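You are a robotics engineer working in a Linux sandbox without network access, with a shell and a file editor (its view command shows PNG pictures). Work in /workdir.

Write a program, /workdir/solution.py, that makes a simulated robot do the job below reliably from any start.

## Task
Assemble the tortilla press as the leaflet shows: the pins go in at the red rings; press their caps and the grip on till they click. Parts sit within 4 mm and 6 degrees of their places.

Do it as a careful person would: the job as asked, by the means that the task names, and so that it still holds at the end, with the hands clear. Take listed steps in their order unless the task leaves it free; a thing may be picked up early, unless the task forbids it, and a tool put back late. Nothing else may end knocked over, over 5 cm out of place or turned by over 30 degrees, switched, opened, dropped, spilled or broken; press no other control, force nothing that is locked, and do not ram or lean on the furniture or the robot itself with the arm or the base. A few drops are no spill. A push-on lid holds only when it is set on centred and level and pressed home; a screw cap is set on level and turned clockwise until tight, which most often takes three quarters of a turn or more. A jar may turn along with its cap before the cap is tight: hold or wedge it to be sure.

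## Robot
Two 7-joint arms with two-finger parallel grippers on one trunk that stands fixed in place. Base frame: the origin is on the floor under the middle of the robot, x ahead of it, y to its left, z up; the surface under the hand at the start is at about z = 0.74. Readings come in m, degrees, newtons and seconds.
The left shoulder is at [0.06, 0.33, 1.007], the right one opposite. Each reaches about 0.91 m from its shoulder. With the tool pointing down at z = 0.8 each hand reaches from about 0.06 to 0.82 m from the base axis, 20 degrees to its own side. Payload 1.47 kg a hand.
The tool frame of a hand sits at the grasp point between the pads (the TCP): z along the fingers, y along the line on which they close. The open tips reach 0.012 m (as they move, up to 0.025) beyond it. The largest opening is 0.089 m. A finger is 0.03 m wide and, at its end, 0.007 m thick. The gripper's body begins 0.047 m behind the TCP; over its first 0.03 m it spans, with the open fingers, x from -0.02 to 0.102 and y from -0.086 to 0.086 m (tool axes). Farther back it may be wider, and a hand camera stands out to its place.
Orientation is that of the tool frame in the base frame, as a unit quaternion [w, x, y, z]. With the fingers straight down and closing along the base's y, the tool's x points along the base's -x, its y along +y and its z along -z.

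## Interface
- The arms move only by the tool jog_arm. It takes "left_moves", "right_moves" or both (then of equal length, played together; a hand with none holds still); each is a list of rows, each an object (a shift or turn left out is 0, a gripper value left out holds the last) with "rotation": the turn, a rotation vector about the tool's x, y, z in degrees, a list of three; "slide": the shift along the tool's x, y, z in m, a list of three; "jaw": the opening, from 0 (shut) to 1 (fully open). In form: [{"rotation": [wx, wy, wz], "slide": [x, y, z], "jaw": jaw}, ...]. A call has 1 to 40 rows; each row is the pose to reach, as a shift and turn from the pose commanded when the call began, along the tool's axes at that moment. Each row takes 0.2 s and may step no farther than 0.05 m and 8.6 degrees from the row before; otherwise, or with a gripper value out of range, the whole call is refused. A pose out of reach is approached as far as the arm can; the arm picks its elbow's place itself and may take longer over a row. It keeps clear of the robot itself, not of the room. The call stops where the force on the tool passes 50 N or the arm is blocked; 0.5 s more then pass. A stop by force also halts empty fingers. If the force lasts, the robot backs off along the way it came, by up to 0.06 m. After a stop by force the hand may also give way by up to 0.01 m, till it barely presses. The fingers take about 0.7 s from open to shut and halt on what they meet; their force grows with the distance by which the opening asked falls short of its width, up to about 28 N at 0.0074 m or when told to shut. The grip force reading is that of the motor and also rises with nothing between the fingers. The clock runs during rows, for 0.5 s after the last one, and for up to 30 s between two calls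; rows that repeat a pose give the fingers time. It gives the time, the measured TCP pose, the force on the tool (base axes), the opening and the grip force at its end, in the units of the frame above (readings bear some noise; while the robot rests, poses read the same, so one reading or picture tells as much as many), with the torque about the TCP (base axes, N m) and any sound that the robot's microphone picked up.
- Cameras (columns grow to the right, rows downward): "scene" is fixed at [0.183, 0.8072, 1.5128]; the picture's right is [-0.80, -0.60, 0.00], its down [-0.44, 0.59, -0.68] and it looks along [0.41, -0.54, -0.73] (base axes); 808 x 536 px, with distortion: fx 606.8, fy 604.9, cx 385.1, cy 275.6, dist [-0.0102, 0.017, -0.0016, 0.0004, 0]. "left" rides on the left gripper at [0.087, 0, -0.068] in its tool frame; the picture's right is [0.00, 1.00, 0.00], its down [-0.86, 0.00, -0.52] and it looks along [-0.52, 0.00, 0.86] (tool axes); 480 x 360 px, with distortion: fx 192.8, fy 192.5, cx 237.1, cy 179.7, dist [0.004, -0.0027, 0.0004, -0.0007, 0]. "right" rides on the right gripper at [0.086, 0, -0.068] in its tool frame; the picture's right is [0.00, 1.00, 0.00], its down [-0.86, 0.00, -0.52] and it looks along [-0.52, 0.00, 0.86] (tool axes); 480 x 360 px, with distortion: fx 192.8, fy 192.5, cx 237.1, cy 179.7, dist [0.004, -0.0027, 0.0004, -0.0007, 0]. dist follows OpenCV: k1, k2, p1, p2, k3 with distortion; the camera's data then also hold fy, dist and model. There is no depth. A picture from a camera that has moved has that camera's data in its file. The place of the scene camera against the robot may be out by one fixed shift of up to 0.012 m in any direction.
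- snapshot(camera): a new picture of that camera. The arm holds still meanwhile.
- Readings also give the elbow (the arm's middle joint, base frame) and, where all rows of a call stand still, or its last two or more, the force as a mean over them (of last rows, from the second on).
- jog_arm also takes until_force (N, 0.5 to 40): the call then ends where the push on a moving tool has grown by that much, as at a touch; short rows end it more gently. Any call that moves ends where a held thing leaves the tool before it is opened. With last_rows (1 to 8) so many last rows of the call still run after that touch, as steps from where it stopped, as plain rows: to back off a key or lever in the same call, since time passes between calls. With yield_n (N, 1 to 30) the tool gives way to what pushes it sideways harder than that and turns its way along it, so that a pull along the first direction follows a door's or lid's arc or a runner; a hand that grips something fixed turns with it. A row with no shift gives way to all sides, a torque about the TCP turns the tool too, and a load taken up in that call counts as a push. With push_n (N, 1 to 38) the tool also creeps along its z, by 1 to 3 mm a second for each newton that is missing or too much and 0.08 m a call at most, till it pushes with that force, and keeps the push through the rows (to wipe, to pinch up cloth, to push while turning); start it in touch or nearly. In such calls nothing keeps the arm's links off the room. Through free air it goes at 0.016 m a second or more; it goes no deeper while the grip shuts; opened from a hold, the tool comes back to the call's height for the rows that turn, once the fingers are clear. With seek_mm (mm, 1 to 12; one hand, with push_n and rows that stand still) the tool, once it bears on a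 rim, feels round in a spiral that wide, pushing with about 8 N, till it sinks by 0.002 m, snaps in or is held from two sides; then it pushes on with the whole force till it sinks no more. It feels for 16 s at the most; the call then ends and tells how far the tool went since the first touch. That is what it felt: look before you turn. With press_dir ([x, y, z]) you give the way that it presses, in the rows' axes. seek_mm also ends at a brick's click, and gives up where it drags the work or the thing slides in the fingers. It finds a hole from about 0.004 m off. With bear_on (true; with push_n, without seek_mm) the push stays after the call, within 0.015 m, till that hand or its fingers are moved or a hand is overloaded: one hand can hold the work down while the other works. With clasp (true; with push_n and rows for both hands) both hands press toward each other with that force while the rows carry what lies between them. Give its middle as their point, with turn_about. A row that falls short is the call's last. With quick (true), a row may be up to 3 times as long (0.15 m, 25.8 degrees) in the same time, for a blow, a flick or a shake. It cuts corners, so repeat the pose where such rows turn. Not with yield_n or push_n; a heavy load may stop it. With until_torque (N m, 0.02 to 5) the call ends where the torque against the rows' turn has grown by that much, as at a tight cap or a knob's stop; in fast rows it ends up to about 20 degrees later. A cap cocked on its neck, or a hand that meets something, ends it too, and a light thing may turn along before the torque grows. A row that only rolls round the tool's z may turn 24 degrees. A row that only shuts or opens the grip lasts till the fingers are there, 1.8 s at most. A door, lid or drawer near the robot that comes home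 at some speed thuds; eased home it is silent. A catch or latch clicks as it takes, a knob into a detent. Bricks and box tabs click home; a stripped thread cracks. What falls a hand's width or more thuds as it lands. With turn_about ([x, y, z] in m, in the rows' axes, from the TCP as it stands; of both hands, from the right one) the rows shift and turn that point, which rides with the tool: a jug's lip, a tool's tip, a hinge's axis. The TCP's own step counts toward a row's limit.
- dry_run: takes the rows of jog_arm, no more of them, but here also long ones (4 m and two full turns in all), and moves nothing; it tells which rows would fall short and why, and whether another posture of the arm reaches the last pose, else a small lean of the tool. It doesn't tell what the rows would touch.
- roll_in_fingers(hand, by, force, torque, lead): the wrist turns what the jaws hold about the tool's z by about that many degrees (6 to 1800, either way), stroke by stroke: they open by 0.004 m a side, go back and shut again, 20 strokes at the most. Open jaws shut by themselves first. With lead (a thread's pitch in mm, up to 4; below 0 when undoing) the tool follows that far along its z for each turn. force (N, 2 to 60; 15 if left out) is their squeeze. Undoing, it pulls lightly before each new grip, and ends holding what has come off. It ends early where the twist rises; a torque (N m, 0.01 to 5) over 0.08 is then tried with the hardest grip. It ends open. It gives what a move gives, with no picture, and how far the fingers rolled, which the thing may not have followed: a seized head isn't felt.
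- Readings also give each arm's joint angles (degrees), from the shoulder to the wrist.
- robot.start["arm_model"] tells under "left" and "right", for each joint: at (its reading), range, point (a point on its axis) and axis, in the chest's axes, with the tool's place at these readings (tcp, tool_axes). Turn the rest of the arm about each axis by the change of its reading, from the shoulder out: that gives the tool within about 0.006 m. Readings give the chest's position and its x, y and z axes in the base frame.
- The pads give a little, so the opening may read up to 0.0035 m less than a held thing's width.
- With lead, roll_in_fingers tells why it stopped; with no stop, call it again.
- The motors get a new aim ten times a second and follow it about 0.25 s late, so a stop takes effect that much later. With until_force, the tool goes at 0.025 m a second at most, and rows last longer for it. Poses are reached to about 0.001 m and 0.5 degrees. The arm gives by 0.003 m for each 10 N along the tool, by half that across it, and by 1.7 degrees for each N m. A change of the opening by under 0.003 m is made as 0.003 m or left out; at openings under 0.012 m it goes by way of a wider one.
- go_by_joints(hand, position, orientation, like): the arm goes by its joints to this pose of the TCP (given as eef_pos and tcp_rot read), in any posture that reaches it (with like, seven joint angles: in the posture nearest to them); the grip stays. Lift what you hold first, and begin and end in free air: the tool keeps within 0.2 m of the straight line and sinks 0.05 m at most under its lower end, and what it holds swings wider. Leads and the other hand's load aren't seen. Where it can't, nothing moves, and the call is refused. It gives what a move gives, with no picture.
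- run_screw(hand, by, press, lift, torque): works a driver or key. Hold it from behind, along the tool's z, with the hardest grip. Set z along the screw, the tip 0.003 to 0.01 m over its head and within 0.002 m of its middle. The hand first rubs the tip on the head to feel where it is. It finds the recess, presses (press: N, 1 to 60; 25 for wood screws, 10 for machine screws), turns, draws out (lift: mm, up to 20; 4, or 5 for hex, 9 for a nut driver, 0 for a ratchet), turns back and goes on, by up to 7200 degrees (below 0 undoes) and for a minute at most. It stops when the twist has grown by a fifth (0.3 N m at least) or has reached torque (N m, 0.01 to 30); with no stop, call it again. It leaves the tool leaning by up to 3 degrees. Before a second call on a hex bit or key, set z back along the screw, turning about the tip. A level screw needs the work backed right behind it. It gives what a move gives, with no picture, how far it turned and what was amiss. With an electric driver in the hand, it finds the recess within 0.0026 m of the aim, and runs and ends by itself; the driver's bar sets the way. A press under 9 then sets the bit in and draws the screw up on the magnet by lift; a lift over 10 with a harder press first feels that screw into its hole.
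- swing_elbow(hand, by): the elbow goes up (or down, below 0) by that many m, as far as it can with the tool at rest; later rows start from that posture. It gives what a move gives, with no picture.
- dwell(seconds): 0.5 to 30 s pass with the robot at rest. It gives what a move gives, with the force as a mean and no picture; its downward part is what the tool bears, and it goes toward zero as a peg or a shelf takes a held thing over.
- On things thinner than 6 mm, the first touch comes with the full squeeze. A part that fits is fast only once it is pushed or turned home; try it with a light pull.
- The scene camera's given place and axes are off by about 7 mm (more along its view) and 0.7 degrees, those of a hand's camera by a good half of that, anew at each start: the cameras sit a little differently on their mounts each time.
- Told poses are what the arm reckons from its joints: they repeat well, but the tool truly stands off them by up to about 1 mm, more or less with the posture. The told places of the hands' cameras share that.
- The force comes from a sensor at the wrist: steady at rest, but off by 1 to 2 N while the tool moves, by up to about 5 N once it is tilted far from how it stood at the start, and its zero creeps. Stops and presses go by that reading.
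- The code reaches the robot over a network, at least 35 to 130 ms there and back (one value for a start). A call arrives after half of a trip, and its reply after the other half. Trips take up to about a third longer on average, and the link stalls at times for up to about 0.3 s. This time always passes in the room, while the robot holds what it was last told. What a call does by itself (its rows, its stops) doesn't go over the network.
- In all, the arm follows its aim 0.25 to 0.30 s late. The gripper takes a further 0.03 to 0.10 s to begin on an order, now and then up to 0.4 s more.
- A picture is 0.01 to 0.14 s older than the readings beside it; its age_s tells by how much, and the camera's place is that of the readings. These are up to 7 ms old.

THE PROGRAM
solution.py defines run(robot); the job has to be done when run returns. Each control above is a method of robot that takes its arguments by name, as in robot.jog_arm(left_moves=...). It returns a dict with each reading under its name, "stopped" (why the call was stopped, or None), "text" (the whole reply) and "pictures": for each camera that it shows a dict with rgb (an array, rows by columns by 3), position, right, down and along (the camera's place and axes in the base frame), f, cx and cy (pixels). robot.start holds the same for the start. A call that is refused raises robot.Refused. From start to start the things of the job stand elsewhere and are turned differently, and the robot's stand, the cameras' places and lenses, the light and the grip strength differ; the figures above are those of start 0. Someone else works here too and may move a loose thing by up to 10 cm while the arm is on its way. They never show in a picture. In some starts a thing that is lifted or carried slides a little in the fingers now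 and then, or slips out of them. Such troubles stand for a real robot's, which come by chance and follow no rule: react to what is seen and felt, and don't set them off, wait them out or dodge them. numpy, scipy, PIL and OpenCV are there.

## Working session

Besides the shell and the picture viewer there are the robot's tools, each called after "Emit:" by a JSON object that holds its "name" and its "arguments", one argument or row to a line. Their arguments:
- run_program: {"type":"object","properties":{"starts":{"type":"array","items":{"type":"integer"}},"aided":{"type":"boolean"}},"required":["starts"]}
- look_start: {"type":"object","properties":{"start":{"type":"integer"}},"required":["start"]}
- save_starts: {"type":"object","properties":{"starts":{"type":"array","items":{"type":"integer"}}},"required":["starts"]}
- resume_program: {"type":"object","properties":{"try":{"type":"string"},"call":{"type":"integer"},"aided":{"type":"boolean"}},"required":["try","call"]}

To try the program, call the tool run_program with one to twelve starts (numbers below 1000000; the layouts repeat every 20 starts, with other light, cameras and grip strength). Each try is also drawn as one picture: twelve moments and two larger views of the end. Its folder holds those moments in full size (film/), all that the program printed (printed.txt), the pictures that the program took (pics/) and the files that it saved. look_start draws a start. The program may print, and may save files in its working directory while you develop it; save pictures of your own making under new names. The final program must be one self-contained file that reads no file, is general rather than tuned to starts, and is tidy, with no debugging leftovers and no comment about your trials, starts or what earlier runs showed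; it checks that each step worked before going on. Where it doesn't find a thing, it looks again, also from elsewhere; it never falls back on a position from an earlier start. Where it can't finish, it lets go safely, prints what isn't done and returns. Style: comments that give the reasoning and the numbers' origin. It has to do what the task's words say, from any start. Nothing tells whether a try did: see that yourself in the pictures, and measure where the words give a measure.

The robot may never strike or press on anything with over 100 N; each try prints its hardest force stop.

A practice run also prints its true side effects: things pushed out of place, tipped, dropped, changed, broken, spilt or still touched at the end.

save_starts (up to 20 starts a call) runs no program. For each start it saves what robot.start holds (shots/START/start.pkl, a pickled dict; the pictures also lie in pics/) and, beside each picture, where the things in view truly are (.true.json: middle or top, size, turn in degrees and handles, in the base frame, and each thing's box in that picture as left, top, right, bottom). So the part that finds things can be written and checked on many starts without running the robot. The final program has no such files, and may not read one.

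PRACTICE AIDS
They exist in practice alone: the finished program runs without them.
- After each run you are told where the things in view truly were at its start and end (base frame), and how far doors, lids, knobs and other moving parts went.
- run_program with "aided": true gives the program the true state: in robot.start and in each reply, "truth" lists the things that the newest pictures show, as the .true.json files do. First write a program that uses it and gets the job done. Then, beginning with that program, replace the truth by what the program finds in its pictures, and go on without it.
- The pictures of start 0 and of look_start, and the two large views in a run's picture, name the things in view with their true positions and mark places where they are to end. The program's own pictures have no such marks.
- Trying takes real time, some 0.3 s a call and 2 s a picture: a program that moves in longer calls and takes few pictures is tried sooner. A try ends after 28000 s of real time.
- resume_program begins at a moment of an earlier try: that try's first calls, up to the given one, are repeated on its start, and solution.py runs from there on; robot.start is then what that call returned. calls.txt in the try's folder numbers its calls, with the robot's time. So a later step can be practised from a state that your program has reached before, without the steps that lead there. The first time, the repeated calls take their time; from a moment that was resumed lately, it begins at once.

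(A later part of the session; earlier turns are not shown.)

View /workdir/tmp/m0.png

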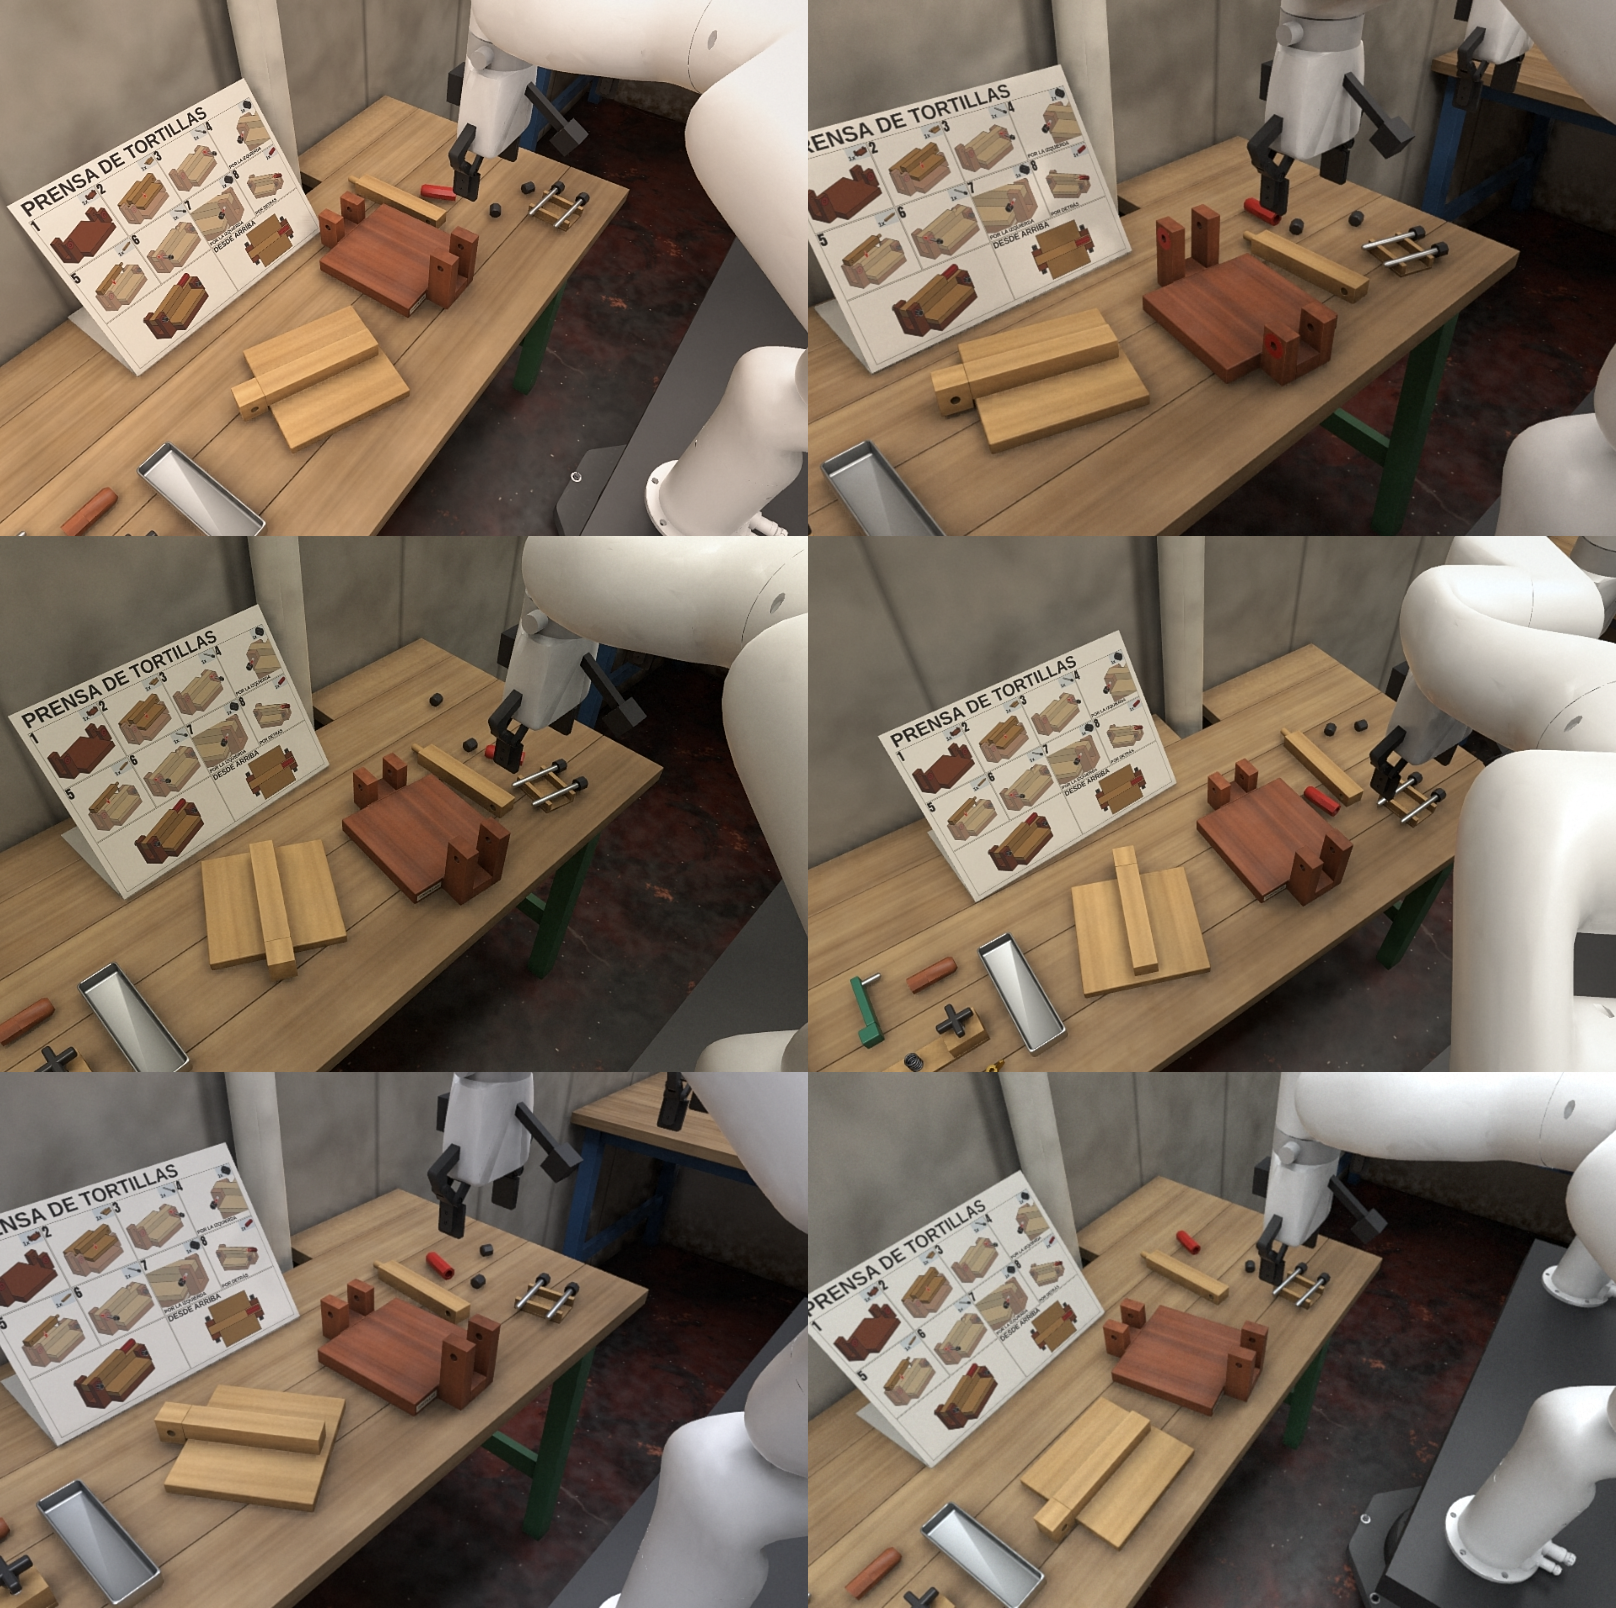

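```bash
cd /workdir; for n in "press base" "press lid" "press lever" "lever grip" "pin rest" "end cap"; do echo "== $n"; awk -v n="$n" '/^---/{i=$2} index($0,n){ $1="";$2=""; print i, $0}' tmp/layouts.txt | sed 's/\[0\.[0-9]*, 0\.[0-9]*, 0\.[0-9]*\] \(-\?[0-9.]*\) \([0-9]*\)$/\1 \2/' | paste - - - ; done; awk '/^---/{next} {print $1,$2,$6,$7,$8}' tmp/layouts.txt | sort | uniq -c
```

```text
== press base
0   [0.634, 0.201, 0.796] -89.0 0	1   [0.558, 0.111, 0.796] 83.0 0	2   [0.601, 0.152, 0.796] -96.0 0
3   [0.584, 0.074, 0.796] -91.0 0	4   [0.557, 0.158, 0.796] -87.0 0	5   [0.608, 0.303, 0.796] -80.0 0
6   [0.639, 0.146, 0.796] -86.0 0	7   [0.606, 0.204, 0.796] -94.0 0	8   [0.519, 0.132, 0.796] -178.0 0
9   [0.599, 0.154, 0.796] -87.0 0	10   [0.611, 0.138, 0.796] -91.0 0	11   [0.604, 0.168, 0.796] -83.0 0
12   [0.594, 0.098, 0.796] -91.0 0	13   [0.63, 0.173, 0.796] -105.0 0	14   [0.616, 0.18, 0.796] 84.0 0
15   [0.612, 0.175, 0.796] -77.0 0	16   [0.601, 0.182, 0.796] -93.0 0	17   [0.659, 0.172, 0.796] -86.0 0
18   [0.631, 0.155, 0.796] -94.0 0	19   [0.66, 0.096, 0.796] -91.0 0	
== press lid
0   [0.585, 0.478, 0.763] -24.0 0	1   [0.643, 0.384, 0.763] -18.0 0	2   [0.651, 0.418, 0.763] 61.0 0
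3   [0.586, 0.352, 0.763] -112.0 0	4   [0.584, 0.439, 0.763] -55.0 0	5   [0.574, 0.57, 0.763] 1.0 0
6   [0.626, 0.448, 0.763] 146.0 0	7   [0.627, 0.501, 0.763] -19.0 0	8   [0.538, 0.407, 0.763] -179.0 0
9   [0.548, 0.435, 0.763] 154.0 0	10   [0.616, 0.41, 0.763] 130.0 0	11   [0.581, 0.457, 0.763] 83.0 0
12   [0.618, 0.39, 0.763] 133.0 0	13   [0.559, 0.465, 0.763] 38.0 0	14   [0.596, 0.444, 0.763] -94.0 0
15   [0.595, 0.473, 0.763] 99.0 0	16   [0.527, 0.45, 0.763] -11.0 0	17   [0.604, 0.44, 0.763] -132.0 0
18   [0.618, 0.438, 0.763] -1.0 0	19   [0.606, 0.394, 0.763] -59.0 0	
== press lever
0   [0.732, 0.071, 0.754] -90.0 90	1   [0.584, -0.052, 0.754] -89.0 90	2   [0.659, 0.005, 0.754] -90.0 90
3   [0.674, -0.118, 0.754] -94.0 90	4   [0.668, 0.004, 0.754] -94.0 90	5   [0.749, 0.113, 0.754] -94.0 90
6   [0.625, -0.001, 0.754] -86.0 90	7   [0.717, 0.041, 0.754] -80.0 90	8   [0.612, -0.051, 0.754] -94.0 90
9   [0.528, 0.001, 0.754] -92.0 90	10   [0.636, -0.062, 0.754] -87.0 90	11   [0.548, 0.002, 0.754] -98.0 90
12   [0.674, -0.066, 0.754] -90.0 90	13   [0.675, -0.009, 0.754] -85.0 90	14   [0.727, 0.01, 0.754] -86.0 90
15   [0.719, 0.009, 0.754] -93.0 90	16   [0.637, -0.016, 0.754] -87.0 90	17   [0.635, 0.016, 0.754] -87.0 90
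18   [0.634, -0.012, 0.754] -97.0 90	19   [0.649, -0.045, 0.754] -92.0 90	
== lever grip
0   [0.673, 0.001, 0.752] -65.0 90	1   [0.73, -0.128, 0.752] -93.0 90	2   [0.64, -0.1, 0.752] -63.0 90
3   [0.597, -0.058, 0.752] -82.0 90	4   [0.69, -0.084, 0.752] -110.0 90	5   [0.803, 0.012, 0.752] -114.0 90
6   [0.766, -0.111, 0.752] -84.0 90	7   [0.771, -0.044, 0.752] -87.0 90	8   [0.682, -0.136, 0.752] -107.0 90
9   [0.642, -0.11, 0.752] -99.0 90	10   [0.597, -0.128, 0.752] -95.0 90	11   [0.743, -0.078, 0.752] -56.0 90
12   [0.844, -0.078, 0.752] -80.0 90	13   [0.694, -0.083, 0.752] -118.0 90	14   [0.702, -0.069, 0.752] -105.0 90
15   [0.625, -0.093, 0.752] -65.0 90	16   [0.747, -0.085, 0.752] -114.0 90	17   [0.818, -0.035, 0.752] -86.0 90
18   [0.829, 0.045, 0.752] -64.0 90	19   [0.673, -0.139, 0.752] -77.0 90	
== pin rest
0   [0.463, -0.088, 0.75] -94.0 0	1   [0.494, -0.186, 0.75] -108.0 0	2   [0.534, -0.083, 0.75] -103.0 0
3   [0.502, -0.184, 0.75] -87.0 0	4   [0.48, -0.116, 0.75] -81.0 0	5   [0.525, 0.015, 0.75] -95.0 0
6   [0.556, -0.17, 0.75] -104.0 0	7   [0.503, -0.088, 0.75] -74.0 0	8   [0.449, -0.185, 0.75] -104.0 0
9   [0.485, -0.158, 0.75] -80.0 0	10   [0.497, -0.191, 0.75] -103.0 0	11   [0.488, -0.166, 0.75] -57.0 0
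12   [0.558, -0.211, 0.75] -95.0 0	13   [0.503, -0.102, 0.75] -103.0 0	14   [0.521, -0.09, 0.75] -95.0 0
15   [0.487, -0.11, 0.75] -126.0 0	16   [0.453, -0.135, 0.75] -67.0 0	17   [0.553, -0.115, 0.75] -112.0 0
18   [0.546, -0.138, 0.75] -115.0 0	19   [0.559, -0.143, 0.75] -84.0 0	
== end cap
0   [0.538, -0.118, 0.751] -14.0 90	0   [0.556, -0.019, 0.751] 39.0 90	1   [0.606, -0.226, 0.751] 29.0 90
1   [0.657, -0.133, 0.751] 40.0 90	2   [0.703, -0.077, 0.751] 8.0 90	2   [0.844, -0.135, 0.751] 21.0 90
3   [0.704, -0.269, 0.751] 0.0 90	3   [0.731, -0.208, 0.751] 40.0 90	4   [0.604, -0.09, 0.751] 14.0 90
4   [0.662, -0.193, 0.751] -16.0 90	5   [0.645, 0.006, 0.751] 42.0 90	5   [0.662, -0.075, 0.751] 3.0 90
6   [0.583, -0.093, 0.751] 28.0 90	6   [0.726, -0.171, 0.751] 13.0 90	7   [0.606, -0.142, 0.751] -17.0 90
7   [0.705, -0.144, 0.751] 9.0 90	8   [0.544, -0.206, 0.751] -21.0 90	8   [0.596, -0.159, 0.751] 34.0 90
9   [0.548, -0.054, 0.751] 33.0 90	9   [0.657, -0.18, 0.751] 40.0 90	10   [0.68, -0.166, 0.751] -3.0 90
10   [0.781, -0.158, 0.751] 4.0 90	11   [0.597, -0.178, 0.751] 9.0 90	11   [0.642, -0.074, 0.751] 49.0 90
12   [0.697, -0.245, 0.751] -16.0 90	12   [0.699, -0.116, 0.751] -19.0 90	13   [0.597, -0.074, 0.751] 14.0 90
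13   [0.634, -0.14, 0.751] -18.0 90	14   [0.624, -0.061, 0.751] 19.0 90	14   [0.633, -0.2, 0.751] 19.0 90
15   [0.602, -0.156, 0.751] 10.0 90	15   [0.775, -0.142, 0.751] -19.0 90	16   [0.549, -0.188, 0.751] 3.0 90
16   [0.61, -0.092, 0.751] 28.0 90	17   [0.662, -0.054, 0.751] 10.0 90	17   [0.669, -0.166, 0.751] 34.0 90
18   [0.639, -0.129, 0.751] -25.0 90	18   [0.663, -0.182, 0.751] 13.0 90	19   [0.571, -0.238, 0.751] 26.0 90
19   [0.621, -0.251, 0.751] 42.0 90		
     40 end cap [0.021, 0.021, 0.02]
     40 hinge pin [0.021, 0.021, 0.116]
     20 lever grip [0.025, 0.025, 0.07]
     20 pin rest [0.06, 0.084, 0.021]
     20 press base [0.19, 0.274, 0.111]
     20 press lever [0.036, 0.028, 0.223]
     20 press lid [0.19, 0.23, 0.047]
```

View /workdir/tmp/m1.png

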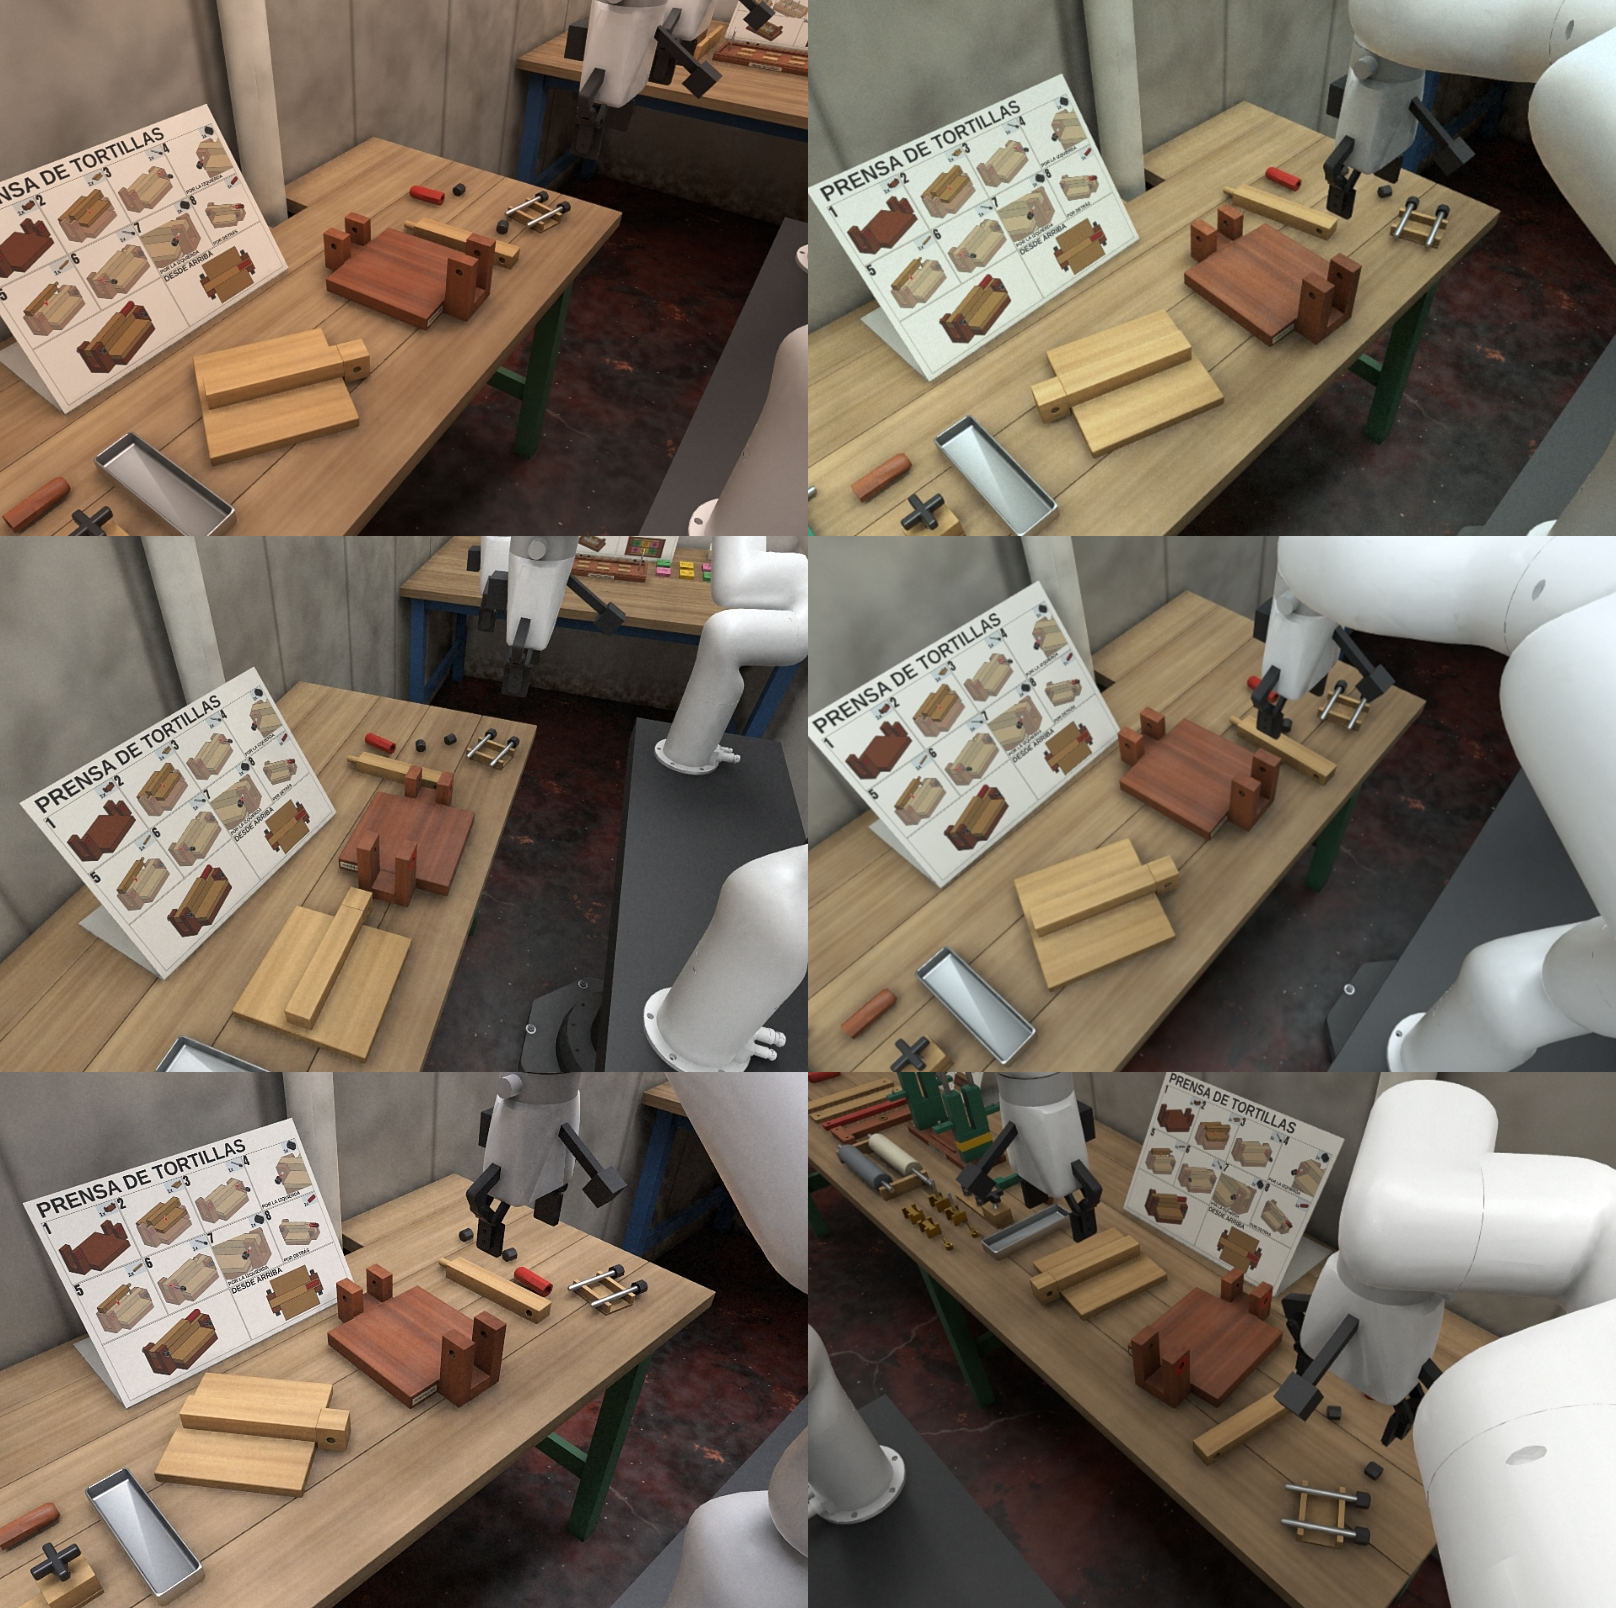

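View /workdir/tmp/m2.png

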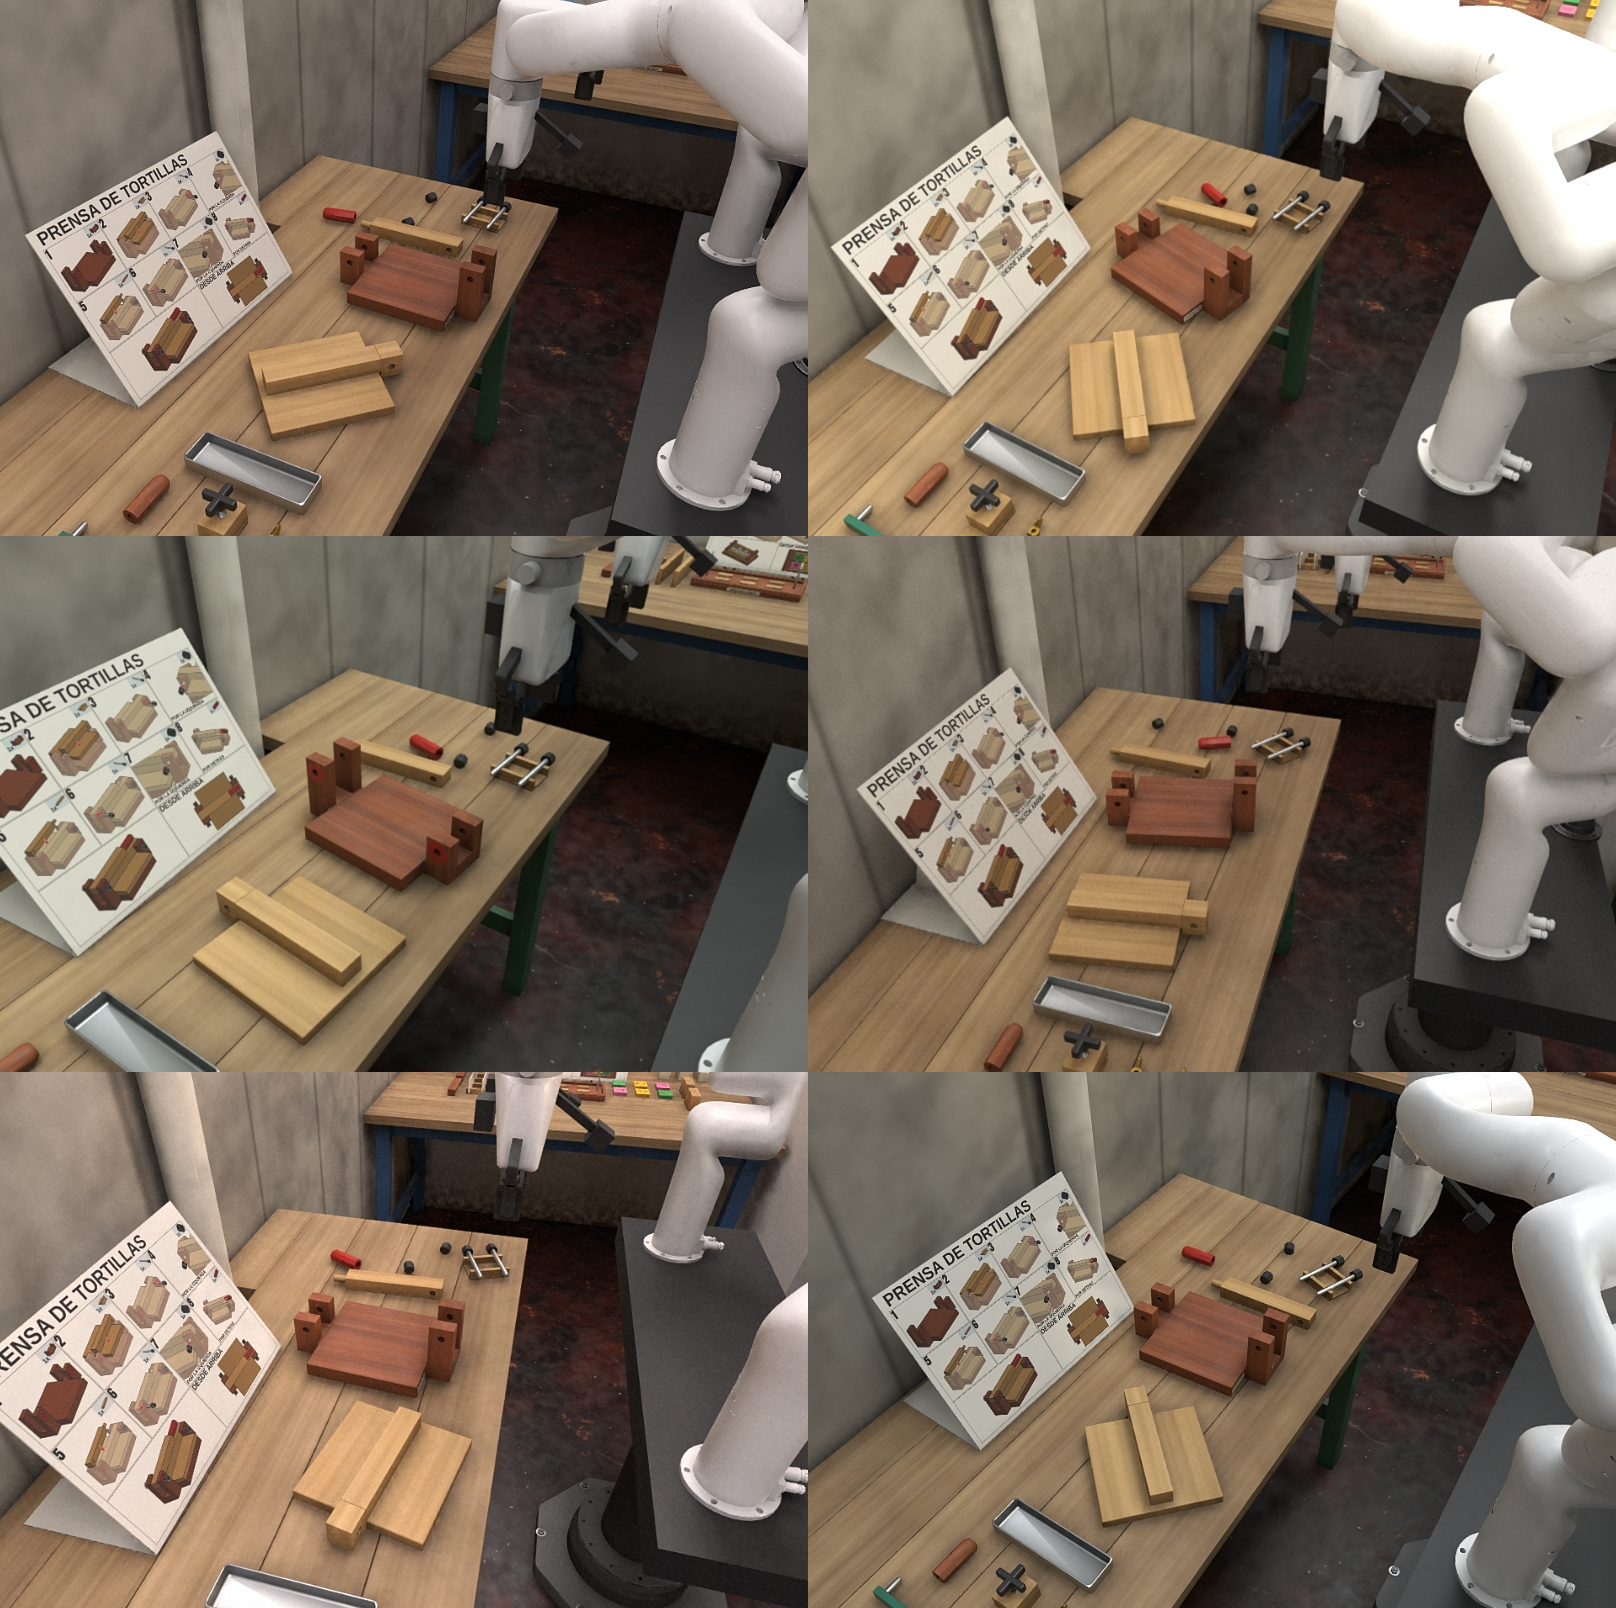

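```bash
cd /workdir; cat > solution.py <<'EOF'
import numpy as np, pickle, time, os
from scipy.spatial.transform import Rotation as Rot

def pose(r, h):
    w,x,y,z = r[h+'_tcp_rot']
    T=np.eye(4); T[:3,:3]=Rot.from_quat([x,y,z,w]).as_matrix(); T[:3,3]=r[h+'_eef_pos']; return T
def tool(p, az=0, tilt=0):
    # camera side points back from heading az; tilt leans the fingers toward the heading
    R=Rot.from_euler('z',az,degrees=True).as_matrix()@Rot.from_euler('y',-tilt,degrees=True).as_matrix()@np.diag([-1,1,-1.])
    T=np.eye(4); T[:3,:3]=R; T[:3,3]=p; return T
def run(robot):
    st={'r':robot.start}; log=[]
    print(os.getcwd()); print(robot.start.get('truth')); print([a for a in dir(robot) if not a.startswith('_')])
    def move(h,T,jaw=None):
        D=np.linalg.inv(pose(st['r'],h))@T
        rv=Rot.from_matrix(D[:3,:3]).as_rotvec(degrees=True)
        n=int(max(np.linalg.norm(rv)/8,np.linalg.norm(D[:3,3])/0.04))+1
        rows=[dict(rotation=list(rv*(i+1)/n),slide=list(D[:3,3]*(i+1)/n)) for i in range(n)]
        if jaw is not None: rows[0]['jaw']=jaw
        t=time.time()
        r=robot.jog_arm(**{h+'_moves':rows}); st['r']=r
        print('move',time.time()-t,r['stopped'],list(r['pictures']),np.round(pose(r,h)[:3,3]-T[:3,3],4),r[h+'_joint angles'])
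        return r
    def snap(c):
        t=time.time(); r=robot.snapshot(camera=c); log.append(r); print('snap',time.time()-t); return r
    r=move('left',tool([0.72,0.42,0.98],0,30)); print(r['text']); print(r.keys())
    r=snap('left'); print(r['text']); print(r.keys())
    move('left',tool([0.76,0.30,0.93],0,30)); snap('left')
    move('left',tool([0.76,0.50,0.93],0,30)); snap('left')
    move('left',tool([0.50,0.45,1.0],0,0)); snap('left')
    move('right',tool([0.50,-0.09,0.82],0,0)); snap('right')
    move('right',tool([0.56,-0.06,0.80],0,0)); snap('right')
    move('right',tool([0.56,-0.06,0.80],0,30)); snap('right')
    move('right',tool([0.66,0.0,0.81],0,30)); snap('right')
    move('right',tool([0.55,0.05,0.88],80,30)); snap('right'); snap('scene')
    r=robot.dry_run(right_moves=[dict(slide=[0,0,0.6])]); print(r)
    r=robot.dry_run(right_moves=[dict(slide=[0,0,-0.05])]); print(r)
    pickle.dump(log,open('log.pkl','wb'))
EOF
```

```text
(no output)
```

Emit:
{"name": "run_program", "arguments": {
  "starts": [0],
  "aided": true
}}

```text
start 0: the program ran to its end; ended at 19 s after 21 calls; force stops 0; side effects: none; picture: runs/002_start0/film.png
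truly, at the start (base frame, m): press base middle [0.634, 0.201, 0.796], turned -89.0 degrees; press lid middle [0.585, 0.478, 0.763], turned -24.0 degrees; press lever middle [0.732, 0.071, 0.754], turned -90.0 degrees; hinge pin middle [0.436, -0.091, 0.76], turned -94.0 degrees; hinge pin middle [0.49, -0.095, 0.76], turned -94.0 degrees; lever grip middle [0.673, 0.001, 0.752], turned -65.0 degrees; end cap middle [0.556, -0.019, 0.751], turned 39.0 degrees; end cap middle [0.538, -0.118, 0.751], turned -14.0 degrees; pin rest middle [0.463, -0.088, 0.75], turned -94.0 degrees
truly, at the end (base frame, m): press base middle [0.634, 0.201, 0.796], turned -89.0 degrees; press lid middle [0.585, 0.478, 0.763], turned -24.0 degrees; press lever middle [0.732, 0.071, 0.754], turned -90.0 degrees; lever grip middle [0.673, 0.001, 0.752], turned -65.0 degrees; end cap middle [0.556, -0.019, 0.751], turned 39.0 degrees; drip pan middle [0.575, 0.705, 0.752], turned 0.0 degrees; pressure knob middle [0.56, 0.795, 0.779], turned -90.0 degrees; brass wing nut middle [0.495, 0.785, 0.75], turned -90.0 degrees; brass wing nut middle [0.435, 0.785, 0.75], turned -90.0 degrees; tortilla press leaflet middle [0.895, 0.42, 0.873], turned -91.0 degrees; parts board middle [0.56, 0.855, 0.758], turned -90.0 degrees
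ze': [0.19, 0.056, 0.024], 'yaw': 0.0, 'tilt': 0, 'foot_top_z': [0.74, 0.764]}, {'name': 'pressure knob', 'centre': [0.56, 0.795, 0.779], 'size': [0.048, 0.048, 0.063], 'yaw': -90.0, 'tilt': 0, 'foot_top_z': [0.748, 0.811]}, {'name': 'brass wing nut', 'centre': [0.495, 0.785, 0.75], 'size': [0.038, 0.014, 0.021], 'yaw': -90.0, 'tilt': 0, 'foot_top_z': [0.74, 0.761]}, {'name': 'brass wing nut', 'centre': [0.435, 0.785, 0.75], 'size': [0.038, 0.014, 0.021], 'yaw': -90.0, 'tilt': 0, 'foot_top_z': [0.74, 0.761]}, {'name': 'tortilla press leaflet', 'centre': [0.895, 0.42, 0.873], 'size': [0.42, 0.193, 0.265], 'yaw': -91.0, 'tilt': 0, 'foot_top_z': [0.74, 1.005]}, {'name': 'parts board', 'centre': [0.56, 0.855, 0.758], 'size': [0.17, 0.04, 0.036], 'yaw': -90.0, 'tilt': 0, 'foot_top_z': [0.74, 0.776]}], 'pictures': {}}
{'stopped': None, 'text': 'every row is in reach', 'every row is in reach': '', 'truth': [{'name': 'press base', 'centre': [0.634, 0.201, 0.796], 'size': [0.19, 0.274, 0.111], 'yaw': -89.0, 'tilt': 0, 'foot_top_z': [0.74, 0.851]}, {'name': 'press lid', 'centre': [0.585, 0.478, 0.763], 'size': [0.19, 0.23, 0.047], 'yaw': -24.0, 'tilt': 0, 'foot_top_z': [0.74, 0.787]}, {'name': 'press lever', 'centre': [0.732, 0.071, 0.754], 'size': [0.036, 0.028, 0.223], 'yaw': -90.0, 'tilt': 90, 'foot_top_z': [0.74, 0.768]}, {'name': 'lever grip', 'centre': [0.673, 0.001, 0.752], 'size': [0.025, 0.025, 0.07], 'yaw': -65.0, 'tilt': 90, 'foot_top_z': [0.74, 0.765]}, {'name': 'end cap', 'centre': [0.556, -0.019, 0.751], 'size': [0.021, 0.021, 0.02], 'yaw': 39.0, 'tilt': 90, 'foot_top_z': [0.74, 0.761]}, {'name': 'drip pan', 'centre': [0.575, 0.705, 0.752], 'size': [0.19, 0.056, 0.024], 'yaw': 0.0, 'tilt': 0, 'foot_top_z': [0.74, 0.764]}, {'name': 'pressure knob', 'centre': [0.56, 0.795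, 0.779], 'size': [0.048, 0.048, 0.063], 'yaw': -90.0, 'tilt': 0, 'foot_top_z': [0.748, 0.811]}, {'name': 'brass wing nut', 'centre': [0.495, 0.785, 0.75], 'size': [0.038, 0.014, 0.021], 'yaw': -90.0, 'tilt': 0, 'foot_top_z': [0.74, 0.761]}, {'name': 'brass wing nut', 'centre': [0.435, 0.785, 0.75], 'size': [0.038, 0.014, 0.021], 'yaw': -90.0, 'tilt': 0, 'foot_top_z': [0.74, 0.761]}, {'name': 'tortilla press leaflet', 'centre': [0.895, 0.42, 0.873], 'size': [0.42, 0.193, 0.265], 'yaw': -91.0, 'tilt': 0, 'foot_top_z': [0.74, 1.005]}, {'name': 'parts board', 'centre': [0.56, 0.855, 0.758], 'size': [0.17, 0.04, 0.036], 'yaw': -90.0, 'tilt': 0, 'foot_top_z': [0.74, 0.776]}], 'pictures': {}}
```

```bash
cd /workdir; ls -R runs/002_start0; cut -c1-420 runs/002_start0/printed.txt; cat runs/002_start0/calls.txt | head -5 | cut -c1-300
```

```text
runs/002_start0:
calls.txt
film
film.png
log.pkl
pics
printed.txt
solution.py

runs/002_start0/film:
00_0s.png
01_0s.png
02_7s.png
03_7s.png
04_12s.png
05_12s.png
06_19s.png
07_19s.png
08_19s.png
09_19s.png
10_19s.png
11_19s.png

runs/002_start0/pics:
000_left.json
000_left.png
000_right.json
000_right.png
000_scene.json
000_scene.png
002_left.json
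002_left.png
004_left.json
004_left.png
007_left.json
007_left.png
009_left.json
009_left.png
011_right.json
011_right.png
014_right.json
014_right.png
016_right.json
016_right.png
018_right.json
018_right.png
021_right.json
021_right.png
022_scene.json
022_scene.png
/workdir/runs/002_start0
[{'name': 'press base', 'centre': [0.634, 0.201, 0.796], 'size': [0.19, 0.274, 0.111], 'yaw': -89.0, 'tilt': 0, 'foot_top_z': [0.74, 0.851]}, {'name': 'press lid', 'centre': [0.585, 0.478, 0.763], 'size': [0.19, 0.23, 0.047], 'yaw': -24.0, 'tilt': 0, 'foot_top_z': [0.74, 0.787]}, {'name': 'press lever', 'centre': [0.732, 0.071, 0.754], 'size': [0.036, 0.028, 0.223], 'yaw': -90.0, 'tilt': 90, 'foot_top_z': [0.74, 0.76
['Refused', 'start']
move 1.9593582153320312 None [] [0.0004 0.0002 0.0006] [119.8, -34.4, -118.1, 99.4, -41.8, 37.5, -163.1]
time_s: 2.6
left_eef_pos: [0.7204, 0.4202, 0.9806]
left_tcp_rot: [0.258, 0.0, 0.966, -0.002]
left_force: [0.6, -0.4, -2.0]
left_torque: [0.07, -0.07, 0.05]
left_width: 0.0889
left_grasp_force: 0.1
left_joint angles: [119.8, -34.4, -118.1, 99.4, -41.8, 37.5, -163.1]
left_elbow: [0.1931, 0.4689, 1.235]
right_eef_pos: [0.4367, -0.1539, 1.0094]
right_tcp_rot: [0.0, 0.0, 1.0, 0.0]
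right_force: [-0.3, 0.0, -0.2]
right_torque: [0.01, -0.03, 0.0]
right_width: 0.0889
right_grasp_force: 0.1
right_joint angles: [83.2, -20.0, -51.4, 121.9, -16.4, 71.6, -141.1]
right_elbow: [0.093, -0.4039, 1.294]
left joints allow a turn about the tool's z of: [20.0, -360.0]
chest position: [0.0001, 0.0, 1.007]
chest axes: [[1.0, 0.0, 0.0], [0.0, 1.0, 0.0], [0.0, 0.0, 1.0]]
dict_keys(['stopped', 'text', 'time_s', 'left_eef_pos', 'left_tcp_rot', 'left_force', 'left_torque', 'left_width', 'left_grasp_force', 'left_joint angles', 'left_elbow', 'right_eef_pos', 'right_tcp_rot', 'right_force', 'right_torque', 'right_width', 'right_grasp_force', 'right_joint angles', 'right_elbow', "left joints allow a turn about the tool's z of", 'chest position', 'chest axes', 'truth', 'pictures'])
snap 0.9185776710510254
taken
dict_keys(['stopped', 'text', 'taken', 'truth', 'pictures'])
move 1.1470017433166504 None [] [ 0.0003  0.0008 -0.0004] [142.2, -40.7, -129.1, 92.7, -53.2, 36.7, -145.3]
snap 0.8455090522766113
move 1.7929341793060303 None [] [-0.0001 -0.0021  0.0003] [124.5, -47.3, -125.2, 86.8, -46.2, 37.5, -170.0]
snap 1.3934857845306396
move 2.062011241912842 None [] [0.0007 0.0002 0.001 ] [78.9, -36.9, -76.5, 112.8, -36.3, 79.8, -166.8]
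snap 0.9820055961608887
move 1.416853666305542 None [] [-0.0002  0.0002  0.0004] [75.2, 26.5, -49.2, 119.1, 27.6, 46.5, -170.7]
snap 0.8377037048339844
move 1.1953082084655762 None [] [ 0.0012 -0.0004 -0.0007] [61.6, 37.9, -38.6, 102.4, 29.7, 50.5, -170.7]
snap 0.6457855701446533
move 1.0815794467926025 None [] [-0.0013 -0.0002  0.0015] [74.7, 31.7, -41.2, 128.4, 16.4, 3.5, -153.9]
snap 0.8723840713500977
move 1.4902164936065674 None [] [ 0.0011  0.0001 -0.0001] [62.3, 46.2, -35.2, 98.6, 16.6, 17.8, -153.4]
snap 0.8619258403778076
move 2.9394989013671875 None [] [ 0.0139 -0.0064 -0.0094] [-32.8, 79.6, 88.5, 106.6, -82.9, 55.5, -175.2]
snap 1.6711251735687256
snap 1.2002012729644775
{'stopped': None, 'text': 'right hand would fall short: row 1 (row 1: joint 7 at its end (1 is at the shoulder); short by 0.445 m and 0.0 degrees; no clear posture reaches the last pose from here)', 'right hand would fall short': 'row 1 (row 1: joint 7 at its end (1 is at the shoulder); short by 0.445 m and 0.0 degrees; no clear posture reaches the last pose from here)', 'truth': [{'name': 'press base', 'centre': [0.
{'stopped': None, 'text': 'every row is in reach', 'every row is in reach': '', 'truth': [{'name': 'press base', 'centre': [0.634, 0.201, 0.796], 'size': [0.19, 0.274, 0.111], 'yaw': -89.0, 'tilt': 0, 'foot_top_z': [0.74, 0.851]}, {'name': 'press lid', 'centre': [0.585, 0.478, 0.763], 'size': [0.19, 0.23, 0.047], 'yaw': -24.0, 'tilt': 0, 'foot_top_z': [0.74, 0.787]}, {'name': 'press lever', 'centre': [0.732, 0.071, 0
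1 2.6 s jog_arm
2 2.7 s snapshot
3 4.2 s jog_arm
4 4.3 s snapshot
5 6.7 s jog_arm
```

```bash
cd /workdir; cat > tmp/mont.py <<'EOF'
import sys,cv2,numpy as np
# usage: mont.py out scale cols files...
out,sc,cols=sys.argv[1],float(sys.argv[2]),int(sys.argv[3])
ims=[]
for f in sys.argv[4:]:
    crop=None
    if '@' in f: f,c=f.split('@'); crop=[int(x) for x in c.split(',')]
    im=cv2.imread(f)
    if crop: im=im[crop[1]:crop[3],crop[0]:crop[2]]
    ims.append(cv2.resize(im,None,fx=sc,fy=sc,interpolation=cv2.INTER_CUBIC if sc>1 else cv2.INTER_AREA))
h=max(i.shape[0] for i in ims); w=max(i.shape[1] for i in ims)
ims=[cv2.copyMakeBorder(i,0,h-i.shape[0],0,w-i.shape[1],0) for i in ims]
while len(ims)%cols: ims.append(np.zeros_like(ims[0]))
cv2.imwrite(out,np.vstack([np.hstack(ims[j:j+cols]) for j in range(0,len(ims),cols)]))
EOF
P=runs/002_start0/pics; python3 - <<'EOF'
import cv2,numpy as np
P='runs/002_start0/pics/'
a=[cv2.resize(cv2.rotate(cv2.imread(P+f'{i:03d}_left.png')[0:300,60:420],cv2.ROTATE_180),None,fx=2.4,fy=2.4,interpolation=cv2.INTER_CUBIC) for i in (7,4)]
cv2.imwrite('tmp/a.png',np.hstack(a))
EOF
python3 tmp/mont.py tmp/b.png 1.6 2 $P/011_right.png $P/014_right.png $P/018_right.png $P/021_right.png
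```

```text
(no output)
```

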